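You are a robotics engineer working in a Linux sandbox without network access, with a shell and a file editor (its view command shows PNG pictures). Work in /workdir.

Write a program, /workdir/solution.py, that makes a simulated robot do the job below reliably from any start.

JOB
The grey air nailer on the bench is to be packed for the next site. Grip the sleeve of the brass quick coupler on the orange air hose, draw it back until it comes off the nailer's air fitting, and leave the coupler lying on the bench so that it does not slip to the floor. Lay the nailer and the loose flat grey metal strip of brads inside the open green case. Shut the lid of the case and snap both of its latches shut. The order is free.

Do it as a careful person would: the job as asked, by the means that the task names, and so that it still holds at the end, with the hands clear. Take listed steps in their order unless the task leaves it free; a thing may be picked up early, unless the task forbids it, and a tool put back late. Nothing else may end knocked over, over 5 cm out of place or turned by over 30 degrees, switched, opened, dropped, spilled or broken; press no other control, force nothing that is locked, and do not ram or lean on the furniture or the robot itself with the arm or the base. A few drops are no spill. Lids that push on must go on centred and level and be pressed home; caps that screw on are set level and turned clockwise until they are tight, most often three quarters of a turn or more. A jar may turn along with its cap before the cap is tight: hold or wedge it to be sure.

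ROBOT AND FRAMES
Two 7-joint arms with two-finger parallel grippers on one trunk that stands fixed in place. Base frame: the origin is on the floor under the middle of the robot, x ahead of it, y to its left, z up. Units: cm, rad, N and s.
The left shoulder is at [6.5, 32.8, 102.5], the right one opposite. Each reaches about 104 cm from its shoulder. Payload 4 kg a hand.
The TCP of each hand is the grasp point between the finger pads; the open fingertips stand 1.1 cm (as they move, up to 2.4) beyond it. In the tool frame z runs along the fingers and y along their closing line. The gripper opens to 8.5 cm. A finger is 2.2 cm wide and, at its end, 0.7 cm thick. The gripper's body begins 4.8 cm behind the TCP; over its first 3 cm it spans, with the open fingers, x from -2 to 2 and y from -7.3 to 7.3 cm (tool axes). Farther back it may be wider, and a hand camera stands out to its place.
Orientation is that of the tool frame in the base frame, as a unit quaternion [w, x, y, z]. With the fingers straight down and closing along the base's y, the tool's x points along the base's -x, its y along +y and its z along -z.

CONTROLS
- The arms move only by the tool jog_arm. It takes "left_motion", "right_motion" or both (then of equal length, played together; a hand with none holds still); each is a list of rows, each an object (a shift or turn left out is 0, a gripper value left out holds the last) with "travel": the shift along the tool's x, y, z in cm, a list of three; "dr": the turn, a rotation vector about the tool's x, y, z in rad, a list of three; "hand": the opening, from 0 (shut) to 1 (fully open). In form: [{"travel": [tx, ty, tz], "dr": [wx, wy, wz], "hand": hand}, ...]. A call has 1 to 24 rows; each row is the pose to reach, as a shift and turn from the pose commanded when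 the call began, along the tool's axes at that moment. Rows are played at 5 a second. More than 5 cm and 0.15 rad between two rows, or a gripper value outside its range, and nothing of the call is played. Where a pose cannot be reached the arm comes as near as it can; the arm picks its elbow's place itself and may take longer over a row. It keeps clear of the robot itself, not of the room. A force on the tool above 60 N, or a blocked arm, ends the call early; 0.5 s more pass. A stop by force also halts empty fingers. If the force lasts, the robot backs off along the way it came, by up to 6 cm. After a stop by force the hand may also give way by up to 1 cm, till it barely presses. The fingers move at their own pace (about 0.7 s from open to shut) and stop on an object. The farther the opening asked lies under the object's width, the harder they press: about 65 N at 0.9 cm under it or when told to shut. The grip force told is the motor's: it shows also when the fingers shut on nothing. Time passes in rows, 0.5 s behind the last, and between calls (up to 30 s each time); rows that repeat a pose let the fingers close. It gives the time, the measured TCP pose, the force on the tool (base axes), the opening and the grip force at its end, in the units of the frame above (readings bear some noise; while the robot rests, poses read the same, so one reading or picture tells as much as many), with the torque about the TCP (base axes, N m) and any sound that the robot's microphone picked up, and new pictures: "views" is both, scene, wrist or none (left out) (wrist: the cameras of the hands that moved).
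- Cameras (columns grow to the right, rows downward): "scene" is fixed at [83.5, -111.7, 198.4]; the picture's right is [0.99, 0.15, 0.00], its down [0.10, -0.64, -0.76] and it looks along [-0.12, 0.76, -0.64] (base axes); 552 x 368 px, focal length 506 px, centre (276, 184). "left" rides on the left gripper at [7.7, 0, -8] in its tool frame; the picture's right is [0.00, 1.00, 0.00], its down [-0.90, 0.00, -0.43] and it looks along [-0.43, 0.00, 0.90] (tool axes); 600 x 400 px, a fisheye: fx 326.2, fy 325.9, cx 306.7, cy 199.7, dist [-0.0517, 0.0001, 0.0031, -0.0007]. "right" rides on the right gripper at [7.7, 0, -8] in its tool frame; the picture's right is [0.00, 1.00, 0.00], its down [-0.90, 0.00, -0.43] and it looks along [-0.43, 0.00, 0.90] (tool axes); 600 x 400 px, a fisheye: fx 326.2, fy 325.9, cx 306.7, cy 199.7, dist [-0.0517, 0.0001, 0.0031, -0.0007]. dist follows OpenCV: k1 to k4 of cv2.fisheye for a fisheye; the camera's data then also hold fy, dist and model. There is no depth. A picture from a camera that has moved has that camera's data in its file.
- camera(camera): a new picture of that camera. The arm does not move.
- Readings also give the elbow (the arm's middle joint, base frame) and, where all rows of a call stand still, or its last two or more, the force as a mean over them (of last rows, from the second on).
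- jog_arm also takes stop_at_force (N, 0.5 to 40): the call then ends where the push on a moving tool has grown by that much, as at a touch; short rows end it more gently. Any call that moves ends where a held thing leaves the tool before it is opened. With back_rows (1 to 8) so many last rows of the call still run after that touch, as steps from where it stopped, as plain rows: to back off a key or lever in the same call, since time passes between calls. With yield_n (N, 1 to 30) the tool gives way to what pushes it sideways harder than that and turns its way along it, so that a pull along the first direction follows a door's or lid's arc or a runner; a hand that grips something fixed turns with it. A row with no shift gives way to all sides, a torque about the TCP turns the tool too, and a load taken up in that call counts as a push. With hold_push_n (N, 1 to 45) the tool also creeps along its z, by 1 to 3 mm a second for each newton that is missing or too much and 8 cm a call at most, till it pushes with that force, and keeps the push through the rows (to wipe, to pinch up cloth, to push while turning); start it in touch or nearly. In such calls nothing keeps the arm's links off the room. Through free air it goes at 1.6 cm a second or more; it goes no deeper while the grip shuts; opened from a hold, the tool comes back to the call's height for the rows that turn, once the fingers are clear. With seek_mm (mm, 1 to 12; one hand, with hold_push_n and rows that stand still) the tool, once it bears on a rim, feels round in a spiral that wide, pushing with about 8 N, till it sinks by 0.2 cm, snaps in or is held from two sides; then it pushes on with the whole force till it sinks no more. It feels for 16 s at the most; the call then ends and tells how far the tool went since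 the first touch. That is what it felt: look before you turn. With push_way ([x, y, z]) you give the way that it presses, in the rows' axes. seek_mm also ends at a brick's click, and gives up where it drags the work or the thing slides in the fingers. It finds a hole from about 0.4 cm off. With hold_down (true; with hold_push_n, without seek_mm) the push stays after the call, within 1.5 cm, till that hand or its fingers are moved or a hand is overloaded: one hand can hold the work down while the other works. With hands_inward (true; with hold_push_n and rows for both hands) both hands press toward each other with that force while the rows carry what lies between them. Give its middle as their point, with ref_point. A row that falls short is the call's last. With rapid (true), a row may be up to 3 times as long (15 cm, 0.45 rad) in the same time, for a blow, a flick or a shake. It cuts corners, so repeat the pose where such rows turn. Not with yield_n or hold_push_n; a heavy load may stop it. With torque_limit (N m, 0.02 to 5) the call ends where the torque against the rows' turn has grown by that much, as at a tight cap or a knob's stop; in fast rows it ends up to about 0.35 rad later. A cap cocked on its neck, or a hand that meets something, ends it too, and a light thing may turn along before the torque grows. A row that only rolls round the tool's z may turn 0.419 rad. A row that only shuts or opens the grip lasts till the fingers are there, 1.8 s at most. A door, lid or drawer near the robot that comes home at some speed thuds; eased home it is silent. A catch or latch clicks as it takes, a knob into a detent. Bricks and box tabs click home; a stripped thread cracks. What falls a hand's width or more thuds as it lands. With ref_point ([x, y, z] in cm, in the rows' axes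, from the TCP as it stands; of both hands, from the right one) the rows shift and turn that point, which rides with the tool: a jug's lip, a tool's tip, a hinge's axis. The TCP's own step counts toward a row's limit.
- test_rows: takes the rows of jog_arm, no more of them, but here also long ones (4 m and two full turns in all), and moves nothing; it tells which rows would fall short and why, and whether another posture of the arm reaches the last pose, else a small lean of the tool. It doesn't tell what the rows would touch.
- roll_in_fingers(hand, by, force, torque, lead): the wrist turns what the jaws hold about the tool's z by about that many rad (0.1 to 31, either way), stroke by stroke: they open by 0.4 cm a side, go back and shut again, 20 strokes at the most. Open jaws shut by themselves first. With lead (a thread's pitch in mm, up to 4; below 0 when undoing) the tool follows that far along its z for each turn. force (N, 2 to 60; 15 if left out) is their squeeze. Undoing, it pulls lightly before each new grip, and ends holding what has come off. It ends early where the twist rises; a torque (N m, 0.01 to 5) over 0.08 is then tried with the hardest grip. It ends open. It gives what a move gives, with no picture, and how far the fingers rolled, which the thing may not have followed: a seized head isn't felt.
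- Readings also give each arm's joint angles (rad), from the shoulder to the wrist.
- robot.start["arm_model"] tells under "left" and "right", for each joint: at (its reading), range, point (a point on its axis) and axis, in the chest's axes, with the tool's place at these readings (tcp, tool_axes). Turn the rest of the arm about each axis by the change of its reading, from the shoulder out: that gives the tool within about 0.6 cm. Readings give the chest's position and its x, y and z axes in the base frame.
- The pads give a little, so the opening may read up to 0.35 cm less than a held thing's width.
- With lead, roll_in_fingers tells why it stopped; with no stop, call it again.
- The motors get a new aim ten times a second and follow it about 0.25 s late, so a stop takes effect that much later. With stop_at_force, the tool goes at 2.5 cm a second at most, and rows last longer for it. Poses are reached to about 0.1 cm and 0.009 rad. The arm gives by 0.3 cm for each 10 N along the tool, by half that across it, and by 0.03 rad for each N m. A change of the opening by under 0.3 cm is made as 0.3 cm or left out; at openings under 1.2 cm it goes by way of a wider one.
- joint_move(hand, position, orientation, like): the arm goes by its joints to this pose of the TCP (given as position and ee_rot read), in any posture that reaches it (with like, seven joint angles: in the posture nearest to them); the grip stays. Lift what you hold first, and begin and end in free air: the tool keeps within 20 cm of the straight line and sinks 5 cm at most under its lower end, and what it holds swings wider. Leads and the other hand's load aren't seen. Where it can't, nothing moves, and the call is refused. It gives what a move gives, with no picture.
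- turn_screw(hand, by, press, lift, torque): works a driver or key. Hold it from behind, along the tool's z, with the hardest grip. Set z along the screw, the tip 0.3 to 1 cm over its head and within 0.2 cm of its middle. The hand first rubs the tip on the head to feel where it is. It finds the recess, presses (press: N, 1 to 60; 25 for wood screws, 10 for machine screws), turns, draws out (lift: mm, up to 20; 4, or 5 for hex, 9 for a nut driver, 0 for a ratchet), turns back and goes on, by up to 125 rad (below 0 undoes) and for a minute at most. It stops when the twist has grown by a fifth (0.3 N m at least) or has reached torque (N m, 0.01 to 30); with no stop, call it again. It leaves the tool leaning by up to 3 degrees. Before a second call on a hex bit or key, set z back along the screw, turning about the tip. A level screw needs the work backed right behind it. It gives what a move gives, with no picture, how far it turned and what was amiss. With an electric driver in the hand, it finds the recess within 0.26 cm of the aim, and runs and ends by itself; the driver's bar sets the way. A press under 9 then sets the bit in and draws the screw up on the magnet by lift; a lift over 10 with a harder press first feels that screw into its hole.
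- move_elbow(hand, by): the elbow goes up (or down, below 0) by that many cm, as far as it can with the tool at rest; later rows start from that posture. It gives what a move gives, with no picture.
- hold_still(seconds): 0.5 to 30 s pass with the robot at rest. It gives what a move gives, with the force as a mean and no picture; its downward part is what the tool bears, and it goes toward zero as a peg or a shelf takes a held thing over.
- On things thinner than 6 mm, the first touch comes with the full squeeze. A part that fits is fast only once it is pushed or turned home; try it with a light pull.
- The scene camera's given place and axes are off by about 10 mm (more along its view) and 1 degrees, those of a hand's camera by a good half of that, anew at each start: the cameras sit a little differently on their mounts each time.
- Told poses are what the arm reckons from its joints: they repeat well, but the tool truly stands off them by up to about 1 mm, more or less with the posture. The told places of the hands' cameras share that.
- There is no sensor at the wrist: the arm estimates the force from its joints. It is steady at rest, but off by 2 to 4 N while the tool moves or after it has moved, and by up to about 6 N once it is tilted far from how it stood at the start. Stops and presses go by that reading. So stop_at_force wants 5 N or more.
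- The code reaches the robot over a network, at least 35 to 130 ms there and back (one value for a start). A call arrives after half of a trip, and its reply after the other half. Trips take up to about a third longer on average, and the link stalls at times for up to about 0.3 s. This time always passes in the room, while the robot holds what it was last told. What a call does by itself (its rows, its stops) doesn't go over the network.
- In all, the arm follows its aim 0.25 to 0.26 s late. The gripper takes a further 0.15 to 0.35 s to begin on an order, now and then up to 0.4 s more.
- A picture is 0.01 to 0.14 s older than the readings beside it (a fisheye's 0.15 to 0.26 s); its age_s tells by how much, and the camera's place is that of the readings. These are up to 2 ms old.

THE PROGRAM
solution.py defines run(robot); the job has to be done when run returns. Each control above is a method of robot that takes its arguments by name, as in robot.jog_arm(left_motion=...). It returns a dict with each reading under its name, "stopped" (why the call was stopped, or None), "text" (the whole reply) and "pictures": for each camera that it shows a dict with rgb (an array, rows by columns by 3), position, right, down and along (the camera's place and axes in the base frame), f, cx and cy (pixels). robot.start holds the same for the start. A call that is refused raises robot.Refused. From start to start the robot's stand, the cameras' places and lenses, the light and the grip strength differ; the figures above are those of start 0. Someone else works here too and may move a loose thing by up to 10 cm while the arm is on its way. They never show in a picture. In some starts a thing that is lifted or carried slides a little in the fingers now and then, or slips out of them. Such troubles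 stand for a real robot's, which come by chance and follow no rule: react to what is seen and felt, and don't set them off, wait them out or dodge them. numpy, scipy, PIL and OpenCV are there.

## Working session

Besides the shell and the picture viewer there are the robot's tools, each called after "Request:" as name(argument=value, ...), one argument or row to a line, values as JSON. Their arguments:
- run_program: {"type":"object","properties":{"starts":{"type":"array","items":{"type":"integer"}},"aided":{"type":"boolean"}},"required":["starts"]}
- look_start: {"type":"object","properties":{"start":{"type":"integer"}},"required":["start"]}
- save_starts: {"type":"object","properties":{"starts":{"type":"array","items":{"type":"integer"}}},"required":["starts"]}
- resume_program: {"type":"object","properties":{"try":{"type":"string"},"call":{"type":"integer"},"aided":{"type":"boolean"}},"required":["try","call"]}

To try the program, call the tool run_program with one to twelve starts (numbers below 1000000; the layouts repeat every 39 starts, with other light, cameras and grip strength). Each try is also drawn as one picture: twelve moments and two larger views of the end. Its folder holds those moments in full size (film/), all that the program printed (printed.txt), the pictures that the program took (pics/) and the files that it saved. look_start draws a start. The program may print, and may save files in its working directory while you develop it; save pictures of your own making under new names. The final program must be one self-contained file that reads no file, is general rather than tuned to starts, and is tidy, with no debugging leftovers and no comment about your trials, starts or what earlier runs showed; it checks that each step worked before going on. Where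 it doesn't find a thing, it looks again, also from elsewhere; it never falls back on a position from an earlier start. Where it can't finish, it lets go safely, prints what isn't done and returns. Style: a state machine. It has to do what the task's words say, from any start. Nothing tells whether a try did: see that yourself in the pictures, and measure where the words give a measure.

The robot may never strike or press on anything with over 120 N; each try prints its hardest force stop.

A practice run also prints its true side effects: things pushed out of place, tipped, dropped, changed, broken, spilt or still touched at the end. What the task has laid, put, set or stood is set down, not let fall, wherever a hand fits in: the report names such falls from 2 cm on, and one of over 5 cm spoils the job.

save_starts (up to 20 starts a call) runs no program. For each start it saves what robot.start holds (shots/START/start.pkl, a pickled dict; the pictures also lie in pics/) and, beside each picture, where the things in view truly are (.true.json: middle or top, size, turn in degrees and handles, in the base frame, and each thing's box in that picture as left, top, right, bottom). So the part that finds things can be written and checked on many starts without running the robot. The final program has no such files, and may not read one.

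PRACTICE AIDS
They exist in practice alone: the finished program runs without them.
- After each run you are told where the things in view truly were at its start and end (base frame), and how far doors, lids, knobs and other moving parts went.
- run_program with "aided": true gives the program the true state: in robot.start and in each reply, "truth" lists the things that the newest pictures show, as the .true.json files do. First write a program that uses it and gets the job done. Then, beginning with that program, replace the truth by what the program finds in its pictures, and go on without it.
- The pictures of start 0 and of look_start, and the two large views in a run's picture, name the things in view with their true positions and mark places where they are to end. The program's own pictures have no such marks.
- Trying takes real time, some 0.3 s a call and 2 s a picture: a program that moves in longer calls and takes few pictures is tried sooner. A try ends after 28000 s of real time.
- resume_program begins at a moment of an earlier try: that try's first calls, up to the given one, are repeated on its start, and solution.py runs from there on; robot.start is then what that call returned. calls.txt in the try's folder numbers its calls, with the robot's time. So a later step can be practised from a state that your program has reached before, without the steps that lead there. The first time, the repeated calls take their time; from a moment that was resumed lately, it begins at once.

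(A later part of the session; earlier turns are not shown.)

Request:
run_program(
  starts=[351062,363192,375322,387452,399582,411712,423842,435972,448102,460232,472362,484492],
)

```text
start 351062: the program ran to its end; ended at 393 s after 229 calls; force stops 0; side effects: none; picture: runs/038_start351062/film.png
truly, at the start (base frame, cm): air hose coupler middle [44.5, -8.5, 93.0], turned -180.0 degrees; brad nailer middle [40.5, -20.9, 93.0], turned -180.0 degrees; sanding case middle [39.5, -59.8, 94.2], turned -72.0 degrees; brad strip middle [29.0, -7.0, 90.1], turned 90.0 degrees; sanding case lid middle [57.4, -54.0, 111.7], turned to 100.0 degrees (shut 0.0, open 100.0); sanding case latch middle [22.9, -53.9, 95.7], turned to 70.0 degrees (shut 0.0, open 70.0); sanding case latch middle [29.5, -74.4, 95.7], turned to 70.0 degrees (shut 0.0, open 70.0); nailer safety nose middle [31.0, -28.0, 93.0], slid to -0.0 (shut 0.0, open 0.7); nailer trigger middle [41.2, -23.3, 93.0], slid to -0.0 (shut 0.0, open 0.7); nailer magazine cover middle [34.2, -19.4, 93.8], slid to 0.0 (shut 0.0, open 12.5); driver bit middle [69.4, -32.3, 121.5], turned -24.0 degrees; carpenter pencil middle [74.4, -43.4, 121.6], turned -88.0 degrees; carpenter pencil middle [68.5, -61.7, 121.6], turned -84.0 degrees
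truly, at the end (base frame, cm): air hose coupler middle [44.5, -4.7, 91.4], turned -180.0 degrees; brad nailer middle [39.8, -54.8, 93.4], turned -162.0 degrees; sanding case middle [39.5, -59.8, 94.2], turned -72.0 degrees; sanding case lid middle [41.9, -59.0, 99.2], turned to -0.0 degrees (shut 0.0, open 100.0); sanding case latch middle [24.9, -53.2, 98.3], turned to 0.0 degrees (shut 0.0, open 70.0); sanding case latch middle [31.6, -73.8, 98.3], turned to 0.0 degrees (shut 0.0, open 70.0)
truly, parts that move: sanding case lid turns from 0 (shut) to 100 (open) degrees: 100 at the start, -0 to 100 on the way, -0 at the end; sanding case latch turns from 0 (shut) to 70 (open) degrees: 70 at the start, 3.2 to 70 on the way, 3.2 at the end; sanding case latch turns from 0 (shut) to 70 (open) degrees: 70 at the start, -0 to 70 on the way, -0 at the end; nailer safety nose slides from 0 (shut) to 7 (open) mm: -0 at the start, -0 to -0 on the way, -0 at the end; nailer trigger slides from 0 (shut) to 7 (open) mm: -0 at the start, -0 to -0 on the way, -0 at the end; nailer magazine cover slides from 0 (shut) to 125 (open) mm: 0 at the start, 0 to 0 on the way, 0 at the end; sanding case latch turns from 0 (shut) to 70 (open) degrees: -0 at the start, -0 to -0 on the way, 0 at the end; sanding case latch turns from 0 (shut) to 70 (open) degrees: 0 at the start, 0 to 0 on the way, 0 at the end
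the nailer is packed

start 363192: the program ran to its end; ended at 387 s after 230 calls; force stops 0; side effects: none; picture: runs/038_start363192/film.png
truly, at the start (base frame, cm): air hose coupler middle [41.0, 21.9, 93.0], turned -135.0 degrees; brad nailer middle [46.9, 10.3, 93.0], turned -135.0 degrees; sanding case middle [73.7, -17.9, 94.2], turned -27.0 degrees; brad strip middle [29.0, 12.0, 90.1], turned 135.0 degrees; sanding case lid middle [82.3, -1.1, 111.7], turned to 100.0 degrees (shut 0.0, open 100.0); sanding case latch middle [57.8, -25.5, 95.7], turned to 70.0 degrees (shut 0.0, open 70.0); sanding case latch middle [77.0, -35.3, 95.7], turned to 70.0 degrees (shut 0.0, open 70.0); driver bit middle [64.4, 33.5, 121.5], turned 46.0 degrees; driver bit middle [66.4, 32.7, 121.5], turned 34.0 degrees; driver bit middle [68.1, 31.0, 121.5], turned 43.0 degrees; nailer magazine cover middle [41.4, 7.0, 93.8], slid to 0.0 (shut 0.0, open 12.5); nailer trigger middle [49.2, 9.2, 93.0], slid to -0.0 (shut 0.0, open 0.7); driver bit middle [69.9, 29.4, 121.5], turned 40.0 degrees; driver bit middle [71.0, 27.1, 121.5], turned 42.0 degrees; driver bit middle [73.5, 25.9, 121.5], turned 64.0 degrees; nailer safety nose middle [45.3, -1.4, 93.0], slid to -0.0 (shut 0.0, open 0.7)
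truly, at the end (base frame, cm): air hose coupler middle [38.1, 24.3, 91.4], turned -135.0 degrees; sanding case middle [73.9, -17.9, 94.2], turned -27.0 degrees; sanding case lid middle [75.0, -15.6, 99.2], turned to -0.0 degrees (shut 0.0, open 100.0); sanding case latch middle [58.9, -23.6, 98.3], turned to 0.0 degrees (shut 0.0, open 70.0); sanding case latch middle [78.2, -33.3, 98.3], turned to 0.0 degrees (shut 0.0, open 70.0); driver bit middle [64.4, 33.5, 121.5], turned 46.0 degrees; driver bit middle [66.4, 32.7, 121.5], turned 34.0 degrees
truly, parts that move: sanding case lid turns from 0 (shut) to 100 (open) degrees: 100 at the start, -0 to 100 on the way, -0 at the end; sanding case latch turns from 0 (shut) to 70 (open) degrees: 70 at the start, 0 to 70 on the way, 0 at the end; sanding case latch turns from 0 (shut) to 70 (open) degrees: 70 at the start, 4.1 to 70 on the way, 4.1 at the end; nailer magazine cover slides from 0 (shut) to 125 (open) mm: 0 at the start, 0 to 0 on the way, 0 at the end; nailer trigger slides from 0 (shut) to 7 (open) mm: -0 at the start, -0 to -0 on the way, -0 at the end; nailer safety nose slides from 0 (shut) to 7 (open) mm: -0 at the start, -0 to -0 on the way, -0 at the end; sanding case latch turns from 0 (shut) to 70 (open) degrees: 0 at the start, 0 to 0 on the way, 0 at the end; sanding case latch turns from 0 (shut) to 70 (open) degrees: 1.8 at the start, 1.8 to 1.8 on the way, 1.8 at the end
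the nailer is packed

start 375322: the program ran to its end; ended at 414 s after 234 calls; force stops 0; side effects: none; picture: runs/038_start375322/film.png
truly, at the start (base frame, cm): air hose coupler middle [44.5, -8.5, 93.0], turned -180.0 degrees; brad nailer middle [40.5, -20.9, 93.0], turned -180.0 degrees; sanding case middle [39.5, -59.8, 94.2], turned -72.0 degrees; brad strip middle [29.0, -7.0, 90.1], turned 90.0 degrees; sanding case lid middle [57.4, -54.0, 111.7], turned to 100.0 degrees (shut 0.0, open 100.0); sanding case latch middle [22.9, -53.9, 95.7], turned to 70.0 degrees (shut 0.0, open 70.0); sanding case latch middle [29.5, -74.4, 95.7], turned to 70.0 degrees (shut 0.0, open 70.0); nailer safety nose middle [31.0, -28.0, 93.0], slid to -0.0 (shut 0.0, open 0.7); nailer trigger middle [41.2, -23.3, 93.0], slid to -0.0 (shut 0.0, open 0.7); nailer magazine cover middle [34.2, -19.4, 93.8], slid to 0.0 (shut 0.0, open 12.5); carpenter pencil middle [74.4, -43.4, 121.6], turned -88.0 degrees; carpenter pencil middle [68.5, -61.7, 121.6], turned -84.0 degrees
truly, at the end (base frame, cm): air hose coupler middle [44.2, -4.6, 91.4], turned 180.0 degrees; brad nailer middle [39.8, -54.8, 93.4], turned -163.0 degrees; sanding case middle [39.5, -59.8, 94.2], turned -72.0 degrees; sanding case lid middle [41.9, -59.0, 99.2], turned to -0.0 degrees (shut 0.0, open 100.0); sanding case latch middle [24.9, -53.2, 98.3], turned to 0.0 degrees (shut 0.0, open 70.0); sanding case latch middle [31.6, -73.8, 98.3], turned to 0.0 degrees (shut 0.0, open 70.0)
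truly, parts that move: sanding case lid turns from 0 (shut) to 100 (open) degrees: 100 at the start, -0 to 100 on the way, -0 at the end; sanding case latch turns from 0 (shut) to 70 (open) degrees: 70 at the start, -0 to 70 on the way, 0 at the end; sanding case latch turns from 0 (shut) to 70 (open) degrees: 70 at the start, 4 to 70 on the way, 4.1 at the end; nailer safety nose slides from 0 (shut) to 7 (open) mm: -0 at the start, -0 to -0 on the way, -0 at the end; nailer trigger slides from 0 (shut) to 7 (open) mm: -0 at the start, -0 to -0 on the way, -0 at the end; nailer magazine cover slides from 0 (shut) to 125 (open) mm: 0 at the start, 0 to 0 on the way, 0 at the end; sanding case latch turns from 0 (shut) to 70 (open) degrees: 70 at the start, 70 to 70 on the way, 70 at the end; sanding case latch turns from 0 (shut) to 70 (open) degrees: 0 at the start, 0 to 0 on the way, 0 at the end
the nailer is packed

start 387452: the program ran to its end; ended at 391 s after 230 calls; force stops 0; side effects: none; picture: runs/038_start387452/film.png
truly, at the start (base frame, cm): air hose coupler middle [41.0, 21.9, 93.0], turned -135.0 degrees; brad nailer middle [46.9, 10.3, 93.0], turned -135.0 degrees; sanding case middle [73.7, -17.9, 94.2], turned -27.0 degrees; brad strip middle [29.0, 12.0, 90.1], turned 135.0 degrees; sanding case lid middle [82.3, -1.1, 111.7], turned to 100.0 degrees (shut 0.0, open 100.0); sanding case latch middle [57.8, -25.5, 95.7], turned to 70.0 degrees (shut 0.0, open 70.0); sanding case latch middle [77.0, -35.3, 95.7], turned to 70.0 degrees (shut 0.0, open 70.0); driver bit middle [64.4, 33.5, 121.5], turned 46.0 degrees; driver bit middle [66.4, 32.7, 121.5], turned 34.0 degrees; driver bit middle [68.1, 31.0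, 121.5], turned 43.0 degrees; nailer magazine cover middle [41.4, 7.0, 93.8], slid to 0.0 (shut 0.0, open 12.5); nailer trigger middle [49.2, 9.2, 93.0], slid to -0.0 (shut 0.0, open 0.7); driver bit middle [69.9, 29.4, 121.5], turned 40.0 degrees; driver bit middle [71.0, 27.1, 121.5], turned 42.0 degrees; driver bit middle [73.5, 25.9, 121.5], turned 64.0 degrees; nailer safety nose middle [45.3, -1.4, 93.0], slid to -0.0 (shut 0.0, open 0.7)
truly, at the end (base frame, cm): air hose coupler middle [38.1, 24.5, 91.4], turned -135.0 degrees; sanding case middle [73.9, -17.8, 94.2], turned -27.0 degrees; sanding case lid middle [75.0, -15.6, 99.2], turned to -0.0 degrees (shut 0.0, open 100.0); sanding case latch middle [58.9, -23.6, 98.3], turned to 0.0 degrees (shut 0.0, open 70.0); sanding case latch middle [78.2, -33.3, 98.3], turned to 0.0 degrees (shut 0.0, open 70.0); driver bit middle [64.4, 33.5, 121.5], turned 46.0 degrees; driver bit middle [66.4, 32.7, 121.5], turned 34.0 degrees
truly, parts that move: sanding case lid turns from 0 (shut) to 100 (open) degrees: 100 at the start, -0 to 100 on the way, -0 at the end; sanding case latch turns from 0 (shut) to 70 (open) degrees: 70 at the start, 70 to 70 on the way, 70 at the end; sanding case latch turns from 0 (shut) to 70 (open) degrees: 70 at the start, 70 to 70 on the way, 70 at the end; nailer magazine cover slides from 0 (shut) to 125 (open) mm: 0 at the start, 0 to 0 on the way, 0 at the end; nailer trigger slides from 0 (shut) to 7 (open) mm: -0 at the start, -0 to -0 on the way, -0 at the end; nailer safety nose slides from 0 (shut) to 7 (open) mm: -0 at the start, -0 to -0 on the way, -0 at the end; sanding case latch turns from 0 (shut) to 70 (open) degrees: 3.6 at the start, -0 to 4.3 on the way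, 0 at the end; sanding case latch turns from 0 (shut) to 70 (open) degrees: 70 at the start, 3.7 to 70 on the way, 3.7 at the end
the nailer is packed

start 399582: the program ran to its end; ended at 395 s after 234 calls; force stops 0; side effects: none; picture: runs/038_start399582/film.png
truly, at the start (base frame, cm): air hose coupler middle [41.0, 21.9, 93.0], turned -135.0 degrees; brad nailer middle [46.9, 10.3, 93.0], turned -135.0 degrees; sanding case middle [73.7, -17.9, 94.2], turned -27.0 degrees; brad strip middle [29.0, 12.0, 90.1], turned 135.0 degrees; sanding case lid middle [82.3, -1.1, 111.7], turned to 100.0 degrees (shut 0.0, open 100.0); sanding case latch middle [57.8, -25.5, 95.7], turned to 70.0 degrees (shut 0.0, open 70.0); sanding case latch middle [77.0, -35.3, 95.7], turned to 70.0 degrees (shut 0.0, open 70.0); driver bit middle [64.4, 33.5, 121.5], turned 46.0 degrees; driver bit middle [66.4, 32.7, 121.5], turned 34.0 degrees; driver bit middle [68.1, 31.0, 121.5], turned 43.0 degrees; nailer magazine cover middle [41.4, 7.0, 93.8], slid to 0.0 (shut 0.0, open 12.5); nailer trigger middle [49.2, 9.2, 93.0], slid to -0.0 (shut 0.0, open 0.7); driver bit middle [69.9, 29.4, 121.5], turned 40.0 degrees; driver bit middle [71.0, 27.1, 121.5], turned 42.0 degrees; driver bit middle [73.5, 25.9, 121.5], turned 64.0 degrees; nailer safety nose middle [45.3, -1.4, 93.0], slid to -0.0 (shut 0.0, open 0.7)
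truly, at the end (base frame, cm): air hose coupler middle [38.1, 24.6, 91.4], turned -135.0 degrees; sanding case middle [74.3, -17.3, 94.2], turned -26.0 degrees; sanding case lid middle [75.4, -15.0, 99.2], turned to -0.0 degrees (shut 0.0, open 100.0); sanding case latch middle [59.4, -23.1, 98.3], turned to 0.0 degrees (shut 0.0, open 70.0); sanding case latch middle [78.7, -32.7, 98.3], turned to 0.0 degrees (shut 0.0, open 70.0); driver bit middle [64.4, 33.5, 121.5], turned 46.0 degrees; driver bit middle [66.4, 32.7, 121.5], turned 34.0 degrees
truly, parts that move: sanding case lid turns from 0 (shut) to 100 (open) degrees: 100 at the start, -0 to 100 on the way, -0 at the end; sanding case latch turns from 0 (shut) to 70 (open) degrees: 70 at the start, 70 to 70 on the way, 70 at the end; sanding case latch turns from 0 (shut) to 70 (open) degrees: 70 at the start, 70 to 70 on the way, 70 at the end; nailer magazine cover slides from 0 (shut) to 125 (open) mm: 0 at the start, 0 to 0 on the way, 0 at the end; nailer trigger slides from 0 (shut) to 7 (open) mm: -0 at the start, -0 to -0 on the way, -0 at the end; nailer safety nose slides from 0 (shut) to 7 (open) mm: -0 at the start, -0 to -0 on the way, -0 at the end; sanding case latch turns from 0 (shut) to 70 (open) degrees: 4.1 at the start, -0 to 4.4 on the way, 0 at the end; sanding case latch turns from 0 (shut) to 70 (open) degrees: 70 at the start, 70 to 70 on the way, 70 at the end
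the nailer is packed

start 411712: the program ran to its end; ended at 379 s after 229 calls; force stops 0; side effects: none; picture: runs/038_start411712/film.png
truly, at the start (base frame, cm): air hose coupler middle [41.0, 21.9, 93.0], turned -135.0 degrees; brad nailer middle [46.9, 10.3, 93.0], turned -135.0 degrees; sanding case middle [73.7, -17.9, 94.2], turned -27.0 degrees; brad strip middle [29.0, 12.0, 90.1], turned 135.0 degrees; sanding case lid middle [82.3, -1.1, 111.7], turned to 100.0 degrees (shut 0.0, open 100.0); sanding case latch middle [57.8, -25.5, 95.7], turned to 70.0 degrees (shut 0.0, open 70.0); sanding case latch middle [77.0, -35.3, 95.7], turned to 70.0 degrees (shut 0.0, open 70.0); driver bit middle [66.4, 32.7, 121.5], turned 34.0 degrees; driver bit middle [68.1, 31.0, 121.5], turned 43.0 degrees; nailer magazine cover middle [41.4, 7.0, 93.8], slid to 0.0 (shut 0.0, open 12.5); nailer trigger middle [49.2, 9.2, 93.0], slid to -0.0 (shut 0.0, open 0.7); driver bit middle [69.9, 29.4, 121.5], turned 40.0 degrees; driver bit middle [71.0, 27.1, 121.5], turned 42.0 degrees; nailer safety nose middle [45.3, -1.4, 93.0], slid to -0.0 (shut 0.0, open 0.7); driver bit middle [75.5, 22.7, 121.5], turned 21.0 degrees; driver bit middle [77.6, 20.4, 121.5], turned 52.0 degrees
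truly, at the end (base frame, cm): air hose coupler middle [38.0, 24.6, 91.4], turned -135.0 degrees; brad nailer middle [69.4, -13.4, 93.4], turned -27.0 degrees; sanding case middle [73.8, -17.9, 94.2], turned -27.0 degrees; sanding case lid middle [75.0, -15.6, 99.2], turned to -0.0 degrees (shut 0.0, open 100.0); sanding case latch middle [58.8, -23.6, 98.3], turned to 0.0 degrees (shut 0.0, open 70.0); sanding case latch middle [78.1, -33.4, 98.3], turned to 0.0 degrees (shut 0.0, open 70.0); driver bit middle [66.4, 32.7, 121.5], turned 34.0 degrees
truly, parts that move: sanding case lid turns from 0 (shut) to 100 (open) degrees: 100 at the start, -0 to 100 on the way, -0 at the end; sanding case latch turns from 0 (shut) to 70 (open) degrees: 70 at the start, 3.9 to 70 on the way, 4 at the end; sanding case latch turns from 0 (shut) to 70 (open) degrees: 70 at the start, 1.6 to 70 on the way, 1.6 at the end; nailer magazine cover slides from 0 (shut) to 125 (open) mm: 0 at the start, 0 to 0 on the way, 0 at the end; nailer trigger slides from 0 (shut) to 7 (open) mm: -0 at the start, -0 to -0 on the way, -0 at the end; nailer safety nose slides from 0 (shut) to 7 (open) mm: -0 at the start, -0 to -0 on the way, -0 at the end; sanding case latch turns from 0 (shut) to 70 (open) degrees: 0 at the start, 0 to 0 on the way, 0 at the end; sanding case latch turns from 0 (shut) to 70 (open) degrees: 0 at the start, 0 to 0 on the way, 0 at the end
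the nailer is packed

start 423842: the program ran to its end; ended at 372 s after 231 calls; force stops 0; side effects: none; picture: runs/038_start423842/film.png
truly, at the start (base frame, cm): air hose coupler middle [41.0, 21.9, 93.0], turned -135.0 degrees; brad nailer middle [46.9, 10.3, 93.0], turned -135.0 degrees; sanding case middle [73.7, -17.9, 94.2], turned -27.0 degrees; brad strip middle [29.0, 12.0, 90.1], turned 135.0 degrees; sanding case lid middle [82.3, -1.1, 111.7], turned to 100.0 degrees (shut 0.0, open 100.0); sanding case latch middle [57.8, -25.5, 95.7], turned to 70.0 degrees (shut 0.0, open 70.0); sanding case latch middle [77.0, -35.3, 95.7], turned to 70.0 degrees (shut 0.0, open 70.0); driver bit middle [64.4, 33.5, 121.5], turned 46.0 degrees; driver bit middle [66.4, 32.7, 121.5], turned 34.0 degrees; driver bit middle [68.1, 31.0, 121.5], turned 43.0 degrees; nailer magazine cover middle [41.4, 7.0, 93.8], slid to 0.0 (shut 0.0, open 12.5); nailer trigger middle [49.2, 9.2, 93.0], slid to -0.0 (shut 0.0, open 0.7); driver bit middle [69.9, 29.4, 121.5], turned 40.0 degrees; driver bit middle [71.0, 27.1, 121.5], turned 42.0 degrees; driver bit middle [73.5, 25.9, 121.5], turned 64.0 degrees; nailer safety nose middle [45.3, -1.4, 93.0], slid to -0.0 (shut 0.0, open 0.7)
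truly, at the end (base frame, cm): air hose coupler middle [38.1, 24.3, 91.4], turned -135.0 degrees; sanding case middle [73.8, -17.9, 94.2], turned -27.0 degrees; sanding case lid middle [75.0, -15.6, 99.2], turned to -0.0 degrees (shut 0.0, open 100.0); sanding case latch middle [58.8, -23.6, 98.3], turned to 0.0 degrees (shut 0.0, open 70.0); sanding case latch middle [78.1, -33.4, 98.3], turned to 0.0 degrees (shut 0.0, open 70.0); driver bit middle [64.4, 33.5, 121.5], turned 46.0 degrees; driver bit middle [66.4, 32.7, 121.5], turned 34.0 degrees
truly, parts that move: sanding case lid turns from 0 (shut) to 100 (open) degrees: 100 at the start, -0 to 100 on the way, -0 at the end; sanding case latch turns from 0 (shut) to 70 (open) degrees: 70 at the start, 1.8 to 70 on the way, 1.8 at the end; sanding case latch turns from 0 (shut) to 70 (open) degrees: 70 at the start, 3.6 to 70 on the way, 3.6 at the end; nailer magazine cover slides from 0 (shut) to 125 (open) mm: 0 at the start, 0 to 0 on the way, 0 at the end; nailer trigger slides from 0 (shut) to 7 (open) mm: -0 at the start, -0 to -0 on the way, -0 at the end; nailer safety nose slides from 0 (shut) to 7 (open) mm: -0 at the start, -0 to -0 on the way, -0 at the end; sanding case latch turns from 0 (shut) to 70 (open) degrees: -0 at the start, -0 to -0 on the way, 0 at the end; sanding case latch turns from 0 (shut) to 70 (open) degrees: 0 at the start, 0 to 0 on the way, 0 at the end
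the nailer is packed

start 435972: the program ran to its end; ended at 368 s after 229 calls; force stops 0; side effects: none; picture: runs/038_start435972/film.png
truly, at the start (base frame, cm): air hose coupler middle [41.0, 21.9, 93.0], turned -135.0 degrees; brad nailer middle [46.9, 10.3, 93.0], turned -135.0 degrees; sanding case middle [73.7, -17.9, 94.2], turned -27.0 degrees; brad strip middle [29.0, 12.0, 90.1], turned 135.0 degrees; sanding case lid middle [82.3, -1.1, 111.7], turned to 100.0 degrees (shut 0.0, open 100.0); sanding case latch middle [57.8, -25.5, 95.7], turned to 70.0 degrees (shut 0.0, open 70.0); sanding case latch middle [77.0, -35.3, 95.7], turned to 70.0 degrees (shut 0.0, open 70.0); driver bit middle [64.4, 33.5, 121.5], turned 46.0 degrees; driver bit middle [66.4, 32.7, 121.5], turned 34.0 degrees; driver bit middle [68.1, 31.0, 121.5], turned 43.0 degrees; nailer magazine cover middle [41.4, 7.0, 93.8], slid to 0.0 (shut 0.0, open 12.5); nailer trigger middle [49.2, 9.2, 93.0], slid to -0.0 (shut 0.0, open 0.7); driver bit middle [69.9, 29.4, 121.5], turned 40.0 degrees; driver bit middle [71.0, 27.1, 121.5], turned 42.0 degrees; driver bit middle [73.5, 25.9, 121.5], turned 64.0 degrees; nailer safety nose middle [45.3, -1.4, 93.0], slid to -0.0 (shut 0.0, open 0.7)
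truly, at the end (base frame, cm): air hose coupler middle [38.3, 24.6, 91.4], turned -135.0 degrees; brad nailer middle [69.4, -13.3, 93.4], turned -27.0 degrees; sanding case middle [73.8, -17.9, 94.2], turned -27.0 degrees; sanding case lid middle [74.9, -15.7, 99.2], turned to -0.0 degrees (shut 0.0, open 100.0); sanding case latch middle [58.7, -23.6, 98.3], turned to 0.0 degrees (shut 0.0, open 70.0); sanding case latch middle [78.0, -33.4, 98.3], turned to 0.0 degrees (shut 0.0, open 70.0); driver bit middle [64.4, 33.5, 121.5], turned 46.0 degrees; driver bit middle [66.4, 32.7, 121.5], turned 34.0 degrees
truly, parts that move: sanding case lid turns from 0 (shut) to 100 (open) degrees: 100 at the start, -0 to 100 on the way, -0 at the end; sanding case latch turns from 0 (shut) to 70 (open) degrees: 70 at the start, -0 to 70 on the way, 0 at the end; sanding case latch turns from 0 (shut) to 70 (open) degrees: 70 at the start, -0 to 70 on the way, 0 at the end; nailer magazine cover slides from 0 (shut) to 125 (open) mm: 0 at the start, 0 to 0 on the way, 0 at the end; nailer trigger slides from 0 (shut) to 7 (open) mm: -0 at the start, -0 to -0 on the way, -0 at the end; nailer safety nose slides from 0 (shut) to 7 (open) mm: -0 at the start, -0 to -0 on the way, -0 at the end; sanding case latch turns from 0 (shut) to 70 (open) degrees: 0 at the start, 0 to 0 on the way, 0 at the end
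the nailer is packed

start 448102: the program ran to its end; ended at 392 s after 232 calls; force stops 0; side effects: none; picture: runs/038_start448102/film.png
truly, at the start (base frame, cm): air hose coupler middle [41.0, 21.9, 93.0], turned -135.0 degrees; brad nailer middle [46.9, 10.3, 93.0], turned -135.0 degrees; sanding case middle [73.7, -17.9, 94.2], turned -27.0 degrees; brad strip middle [29.0, 12.0, 90.1], turned 135.0 degrees; sanding case lid middle [82.3, -1.1, 111.7], turned to 100.0 degrees (shut 0.0, open 100.0); sanding case latch middle [57.8, -25.5, 95.7], turned to 70.0 degrees (shut 0.0, open 70.0); sanding case latch middle [77.0, -35.3, 95.7], turned to 70.0 degrees (shut 0.0, open 70.0); driver bit middle [64.4, 33.5, 121.5], turned 46.0 degrees; driver bit middle [66.4, 32.7, 121.5], turned 34.0 degrees; driver bit middle [68.1, 31.0, 121.5], turned 43.0 degrees; nailer magazine cover middle [41.4, 7.0, 93.8], slid to 0.0 (shut 0.0, open 12.5); nailer trigger middle [49.2, 9.2, 93.0], slid to -0.0 (shut 0.0, open 0.7); driver bit middle [69.9, 29.4, 121.5], turned 40.0 degrees; driver bit middle [71.0, 27.1, 121.5], turned 42.0 degrees; driver bit middle [73.5, 25.9, 121.5], turned 64.0 degrees; nailer safety nose middle [45.3, -1.4, 93.0], slid to -0.0 (shut 0.0, open 0.7)
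truly, at the end (base frame, cm): air hose coupler middle [38.0, 24.3, 91.4], turned -135.0 degrees; sanding case middle [73.7, -17.9, 94.2], turned -27.0 degrees; sanding case lid middle [74.9, -15.7, 99.2], turned to -0.0 degrees (shut 0.0, open 100.0); sanding case latch middle [58.7, -23.6, 98.3], turned to 0.0 degrees (shut 0.0, open 70.0); sanding case latch middle [78.0, -33.4, 98.3], turned to 0.0 degrees (shut 0.0, open 70.0); driver bit middle [64.4, 33.5, 121.5], turned 46.0 degrees; driver bit middle [66.4, 32.7, 121.5], turned 34.0 degrees
truly, parts that move: sanding case lid turns from 0 (shut) to 100 (open) degrees: 100 at the start, -0 to 100 on the way, -0 at the end; sanding case latch turns from 0 (shut) to 70 (open) degrees: 70 at the start, -0 to 70 on the way, 0 at the end; sanding case latch turns from 0 (shut) to 70 (open) degrees: 70 at the start, 0 to 70 on the way, 0 at the end; nailer magazine cover slides from 0 (shut) to 125 (open) mm: 0 at the start, 0 to 0 on the way, 0 at the end; nailer trigger slides from 0 (shut) to 7 (open) mm: -0 at the start, -0 to -0 on the way, -0 at the end; nailer safety nose slides from 0 (shut) to 7 (open) mm: -0 at the start, -0 to -0 on the way, -0 at the end
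the nailer is packed

start 460232: the program ran to its end; ended at 389 s after 234 calls; force stops 0; side effects: none; picture: runs/038_start460232/film.png
truly, at the start (base frame, cm): air hose coupler middle [41.0, 21.9, 93.0], turned -135.0 degrees; brad nailer middle [46.9, 10.3, 93.0], turned -135.0 degrees; sanding case middle [73.7, -17.9, 94.2], turned -27.0 degrees; brad strip middle [29.0, 12.0, 90.1], turned 135.0 degrees; sanding case lid middle [82.3, -1.1, 111.7], turned to 100.0 degrees (shut 0.0, open 100.0); sanding case latch middle [57.8, -25.5, 95.7], turned to 70.0 degrees (shut 0.0, open 70.0); sanding case latch middle [77.0, -35.3, 95.7], turned to 70.0 degrees (shut 0.0, open 70.0); driver bit middle [66.4, 32.7, 121.5], turned 34.0 degrees; driver bit middle [68.1, 31.0, 121.5], turned 43.0 degrees; nailer magazine cover middle [41.4, 7.0, 93.8], slid to 0.0 (shut 0.0, open 12.5); nailer trigger middle [49.2, 9.2, 93.0], slid to -0.0 (shut 0.0, open 0.7); driver bit middle [69.9, 29.4, 121.5], turned 40.0 degrees; driver bit middle [71.0, 27.1, 121.5], turned 42.0 degrees; nailer safety nose middle [45.3, -1.4, 93.0], slid to -0.0 (shut 0.0, open 0.7); driver bit middle [75.5, 22.7, 121.5], turned 21.0 degrees
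truly, at the end (base frame, cm): air hose coupler middle [38.0, 24.4, 91.4], turned -134.0 degrees; brad nailer middle [69.4, -13.3, 93.4], turned -27.0 degrees; sanding case middle [73.8, -17.9, 94.2], turned -27.0 degrees; sanding case lid middle [74.9, -15.6, 99.2], turned to -0.0 degrees (shut 0.0, open 100.0); sanding case latch middle [58.8, -23.6, 98.3], turned to 0.0 degrees (shut 0.0, open 70.0); sanding case latch middle [78.0, -33.4, 98.3], turned to 0.0 degrees (shut 0.0, open 70.0); driver bit middle [66.4, 32.7, 121.5], turned 34.0 degrees
truly, parts that move: sanding case lid turns from 0 (shut) to 100 (open) degrees: 100 at the start, -0 to 100 on the way, -0 at the end; sanding case latch turns from 0 (shut) to 70 (open) degrees: 70 at the start, 2.2 to 70 on the way, 2.2 at the end; sanding case latch turns from 0 (shut) to 70 (open) degrees: 70 at the start, 1.8 to 70 on the way, 1.8 at the end; nailer magazine cover slides from 0 (shut) to 125 (open) mm: 0 at the start, 0 to 0 on the way, 0 at the end; nailer trigger slides from 0 (shut) to 7 (open) mm: -0 at the start, -0 to -0 on the way, -0 at the end; nailer safety nose slides from 0 (shut) to 7 (open) mm: -0 at the start, -0 to -0 on the way, -0 at the end; sanding case latch turns from 0 (shut) to 70 (open) degrees: -0 at the start, -0 to -0 on the way, 0 at the end; sanding case latch turns from 0 (shut) to 70 (open) degrees: 0 at the start, 0 to 0 on the way, 0 at the end
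the nailer is packed

start 472362: the program ran to its end; ended at 390 s after 227 calls; force stops 0; side effects: none; picture: runs/038_start472362/film.png
truly, at the start (base frame, cm): air hose coupler middle [41.0, 21.9, 93.0], turned -135.0 degrees; brad nailer middle [46.9, 10.3, 93.0], turned -135.0 degrees; sanding case middle [73.7, -17.9, 94.2], turned -27.0 degrees; brad strip middle [29.0, 12.0, 90.1], turned 135.0 degrees; sanding case lid middle [82.3, -1.1, 111.7], turned to 100.0 degrees (shut 0.0, open 100.0); sanding case latch middle [57.8, -25.5, 95.7], turned to 70.0 degrees (shut 0.0, open 70.0); sanding case latch middle [77.0, -35.3, 95.7], turned to 70.0 degrees (shut 0.0, open 70.0); driver bit middle [64.4, 33.5, 121.5], turned 46.0 degrees; driver bit middle [66.4, 32.7, 121.5], turned 34.0 degrees; driver bit middle [68.1, 31.0, 121.5], turned 43.0 degrees; nailer magazine cover middle [41.4, 7.0, 93.8], slid to 0.0 (shut 0.0, open 12.5); nailer trigger middle [49.2, 9.2, 93.0], slid to -0.0 (shut 0.0, open 0.7); driver bit middle [69.9, 29.4, 121.5], turned 40.0 degrees; driver bit middle [71.0, 27.1, 121.5], turned 42.0 degrees; driver bit middle [73.5, 25.9, 121.5], turned 64.0 degrees; nailer safety nose middle [45.3, -1.4, 93.0], slid to -0.0 (shut 0.0, open 0.7)
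truly, at the end (base frame, cm): air hose coupler middle [38.0, 24.5, 91.4], turned -135.0 degrees; brad nailer middle [69.5, -13.2, 93.4], turned -27.0 degrees; sanding case middle [73.8, -17.9, 94.2], turned -27.0 degrees; sanding case lid middle [74.9, -15.7, 99.2], turned to -0.0 degrees (shut 0.0, open 100.0); sanding case latch middle [58.7, -23.6, 98.3], turned to 0.0 degrees (shut 0.0, open 70.0); sanding case latch middle [78.0, -33.4, 98.3], turned to 0.0 degrees (shut 0.0, open 70.0); driver bit middle [64.4, 33.5, 121.5], turned 46.0 degrees; driver bit middle [66.4, 32.7, 121.5], turned 34.0 degrees
truly, parts that move: sanding case lid turns from 0 (shut) to 100 (open) degrees: 100 at the start, -0 to 100 on the way, -0 at the end; sanding case latch turns from 0 (shut) to 70 (open) degrees: 70 at the start, 4 to 70 on the way, 4.2 at the end; sanding case latch turns from 0 (shut) to 70 (open) degrees: 70 at the start, 1 to 70 on the way, 1 at the end; nailer magazine cover slides from 0 (shut) to 125 (open) mm: 0 at the start, 0 to 0 on the way, 0 at the end; nailer trigger slides from 0 (shut) to 7 (open) mm: -0 at the start, -0 to -0 on the way, -0 at the end; nailer safety nose slides from 0 (shut) to 7 (open) mm: -0 at the start, -0 to -0 on the way, -0 at the end; sanding case latch turns from 0 (shut) to 70 (open) degrees: 0 at the start, 0 to 0 on the way, 0 at the end; sanding case latch turns from 0 (shut) to 70 (open) degrees: -0 at the start, -0 to -0 on the way, 0 at the end
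the nailer is packed

start 484492: the program ran to its end; ended at 401 s after 237 calls; force stops 0; side effects: none; picture: runs/038_start484492/film.png
truly, at the start (base frame, cm): air hose coupler middle [41.0, 21.9, 93.0], turned -135.0 degrees; brad nailer middle [46.9, 10.3, 93.0], turned -135.0 degrees; sanding case middle [73.7, -17.9, 94.2], turned -27.0 degrees; brad strip middle [29.0, 12.0, 90.1], turned 135.0 degrees; sanding case lid middle [82.3, -1.1, 111.7], turned to 100.0 degrees (shut 0.0, open 100.0); sanding case latch middle [57.8, -25.5, 95.7], turned to 70.0 degrees (shut 0.0, open 70.0); sanding case latch middle [77.0, -35.3, 95.7], turned to 70.0 degrees (shut 0.0, open 70.0); driver bit middle [64.4, 33.5, 121.5], turned 46.0 degrees; driver bit middle [66.4, 32.7, 121.5], turned 34.0 degrees; driver bit middle [68.1, 31.0, 121.5], turned 43.0 degrees; nailer magazine cover middle [41.4, 7.0, 93.8], slid to 0.0 (shut 0.0, open 12.5); nailer trigger middle [49.2, 9.2, 93.0], slid to -0.0 (shut 0.0, open 0.7); driver bit middle [69.9, 29.4, 121.5], turned 40.0 degrees; driver bit middle [71.0, 27.1, 121.5], turned 42.0 degrees; driver bit middle [73.5, 25.9, 121.5], turned 64.0 degrees; nailer safety nose middle [45.3, -1.4, 93.0], slid to -0.0 (shut 0.0, open 0.7)
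truly, at the end (base frame, cm): air hose coupler middle [38.0, 24.5, 91.4], turned -135.0 degrees; sanding case middle [74.1, -17.7, 94.2], turned -27.0 degrees; sanding case lid middle [75.3, -15.4, 99.2], turned to -0.0 degrees (shut 0.0, open 100.0); sanding case latch middle [59.2, -23.4, 98.3], turned to 0.0 degrees (shut 0.0, open 70.0); sanding case latch middle [78.5, -33.1, 98.3], turned to 0.0 degrees (shut 0.0, open 70.0); driver bit middle [64.4, 33.5, 121.5], turned 46.0 degrees; driver bit middle [66.4, 32.7, 121.5], turned 34.0 degrees
truly, parts that move: sanding case lid turns from 0 (shut) to 100 (open) degrees: 100 at the start, -0 to 100 on the way, -0 at the end; sanding case latch turns from 0 (shut) to 70 (open) degrees: 70 at the start, 4.1 to 70 on the way, 4.2 at the end; sanding case latch turns from 0 (shut) to 70 (open) degrees: 70 at the start, 70 to 70 on the way, 70 at the end; nailer magazine cover slides from 0 (shut) to 125 (open) mm: 0 at the start, 0 to 0 on the way, 0 at the end; nailer trigger slides from 0 (shut) to 7 (open) mm: -0 at the start, -0 to -0 on the way, -0 at the end; nailer safety nose slides from 0 (shut) to 7 (open) mm: -0 at the start, -0 to -0 on the way, -0 at the end; sanding case latch turns from 0 (shut) to 70 (open) degrees: -0 at the start, -0 to -0 on the way, -0 at the end; sanding case latch turns from 0 (shut) to 70 (open) degrees: 70 at the start, 70 to 70 on the way, 70 at the end
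the nailer is packed
```

```bash
cd /workdir && md5sum solution.py dev/final_a.py && for d in runs/038_*; do cmp -s $d/solution.py solution.py && echo "$d same: $(cat $d/printed.txt | tr '\n' ';')"; done; ls runs/038_start399582/film; python3 - <<'EOF'
from PIL import Image, ImageDraw
import glob
ds=sorted(glob.glob('/workdir/runs/038_*'))
W=Image.new('RGB',(4*420,3*280))
for k,d in enumerate(ds):
    f=sorted(glob.glob(d+'/film/*'))
    im=Image.open(d+'/film.png').convert('RGB').crop((20,600,620,1000)).resize((420,280),Image.LANCZOS)
    ImageDraw.Draw(im).text((4,264),d.split('start')[-1],fill='red')
    W.paste(im,(420*(k%4),280*(k//4)))
W.save('/workdir/view/end038.png')
EOF
```

```text
62d840e06d7a75353a4d992ae32132f6  solution.py
62d840e06d7a75353a4d992ae32132f6  dev/final_a.py
runs/038_start351062 same: the nailer is packed;
runs/038_start363192 same: the nailer is packed;
runs/038_start375322 same: the nailer is packed;
runs/038_start387452 same: the nailer is packed;
runs/038_start399582 same: the nailer is packed;
runs/038_start411712 same: the nailer is packed;
runs/038_start423842 same: the nailer is packed;
runs/038_start435972 same: the nailer is packed;
runs/038_start448102 same: the nailer is packed;
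runs/038_start460232 same: the nailer is packed;
runs/038_start472362 same: the nailer is packed;
runs/038_start484492 same: the nailer is packed;
00_0s.png
01_30s.png
02_68s.png
03_94s.png
04_119s.png
05_145s.png
06_204s.png
07_227s.png
08_259s.png
09_289s.png
10_358s.png
11_395s.png
```

View /workdir/runs/038_start399582/film.png

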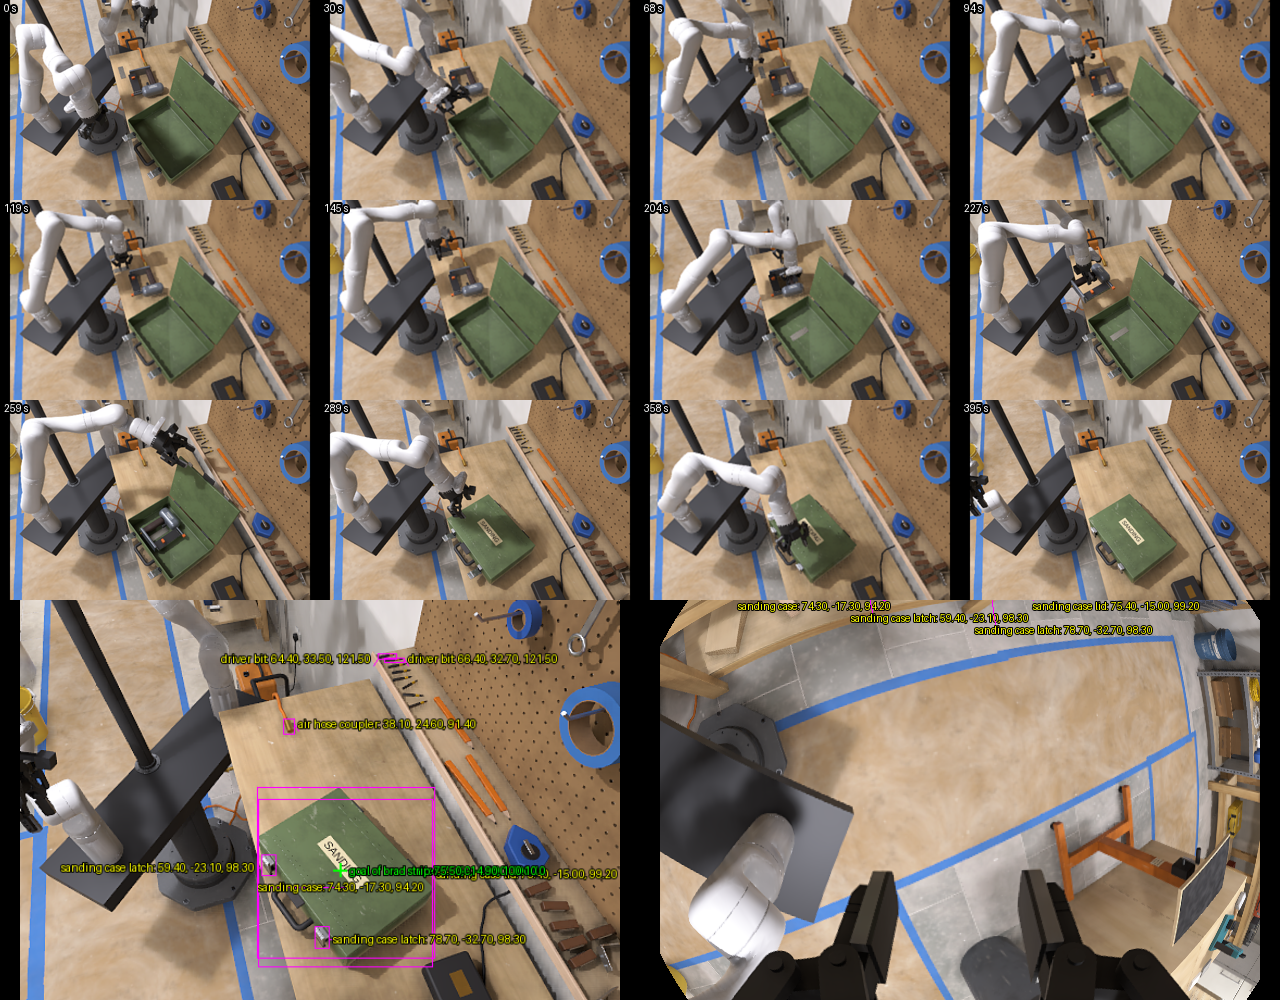

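```bash
cd /workdir && cat > dev/ends.py <<'EOF'
import sys, glob
from PIL import Image, ImageDraw
run = sys.argv[1]
ds = sorted(glob.glob(f'/workdir/runs/{run}_*'))
for name, pick in (('end', lambda f: f[-1]), ('packed', lambda f: f[8])):
    W = Image.new('RGB', (4 * 480, 3 * 320))
    for k, d in enumerate(ds):
        f = pick(sorted(glob.glob(d + '/film/*')))
        im = Image.open(f).convert('RGB').resize((480, 320), Image.LANCZOS)
        ImageDraw.Draw(im).text((4, 304), d.split('start')[-1] + ' ' + f.split('_')[-1], fill='yellow')
        W.paste(im, (480 * (k % 4), 320 * (k // 4)))
    W.save(f'/workdir/view/{name}{run}.png')
EOF
python3 dev/ends.py 038; head -5 runs/038_start399582/calls.txt | cut -c1-200; grep -il -E "thud|crack" runs/038_*/*.txt
```

```text
1 1.1 s hold_still
2 1.1 s camera
3 11.0 s joint_move
4 22.3 s joint_move
5 23.4 s hold_still
```

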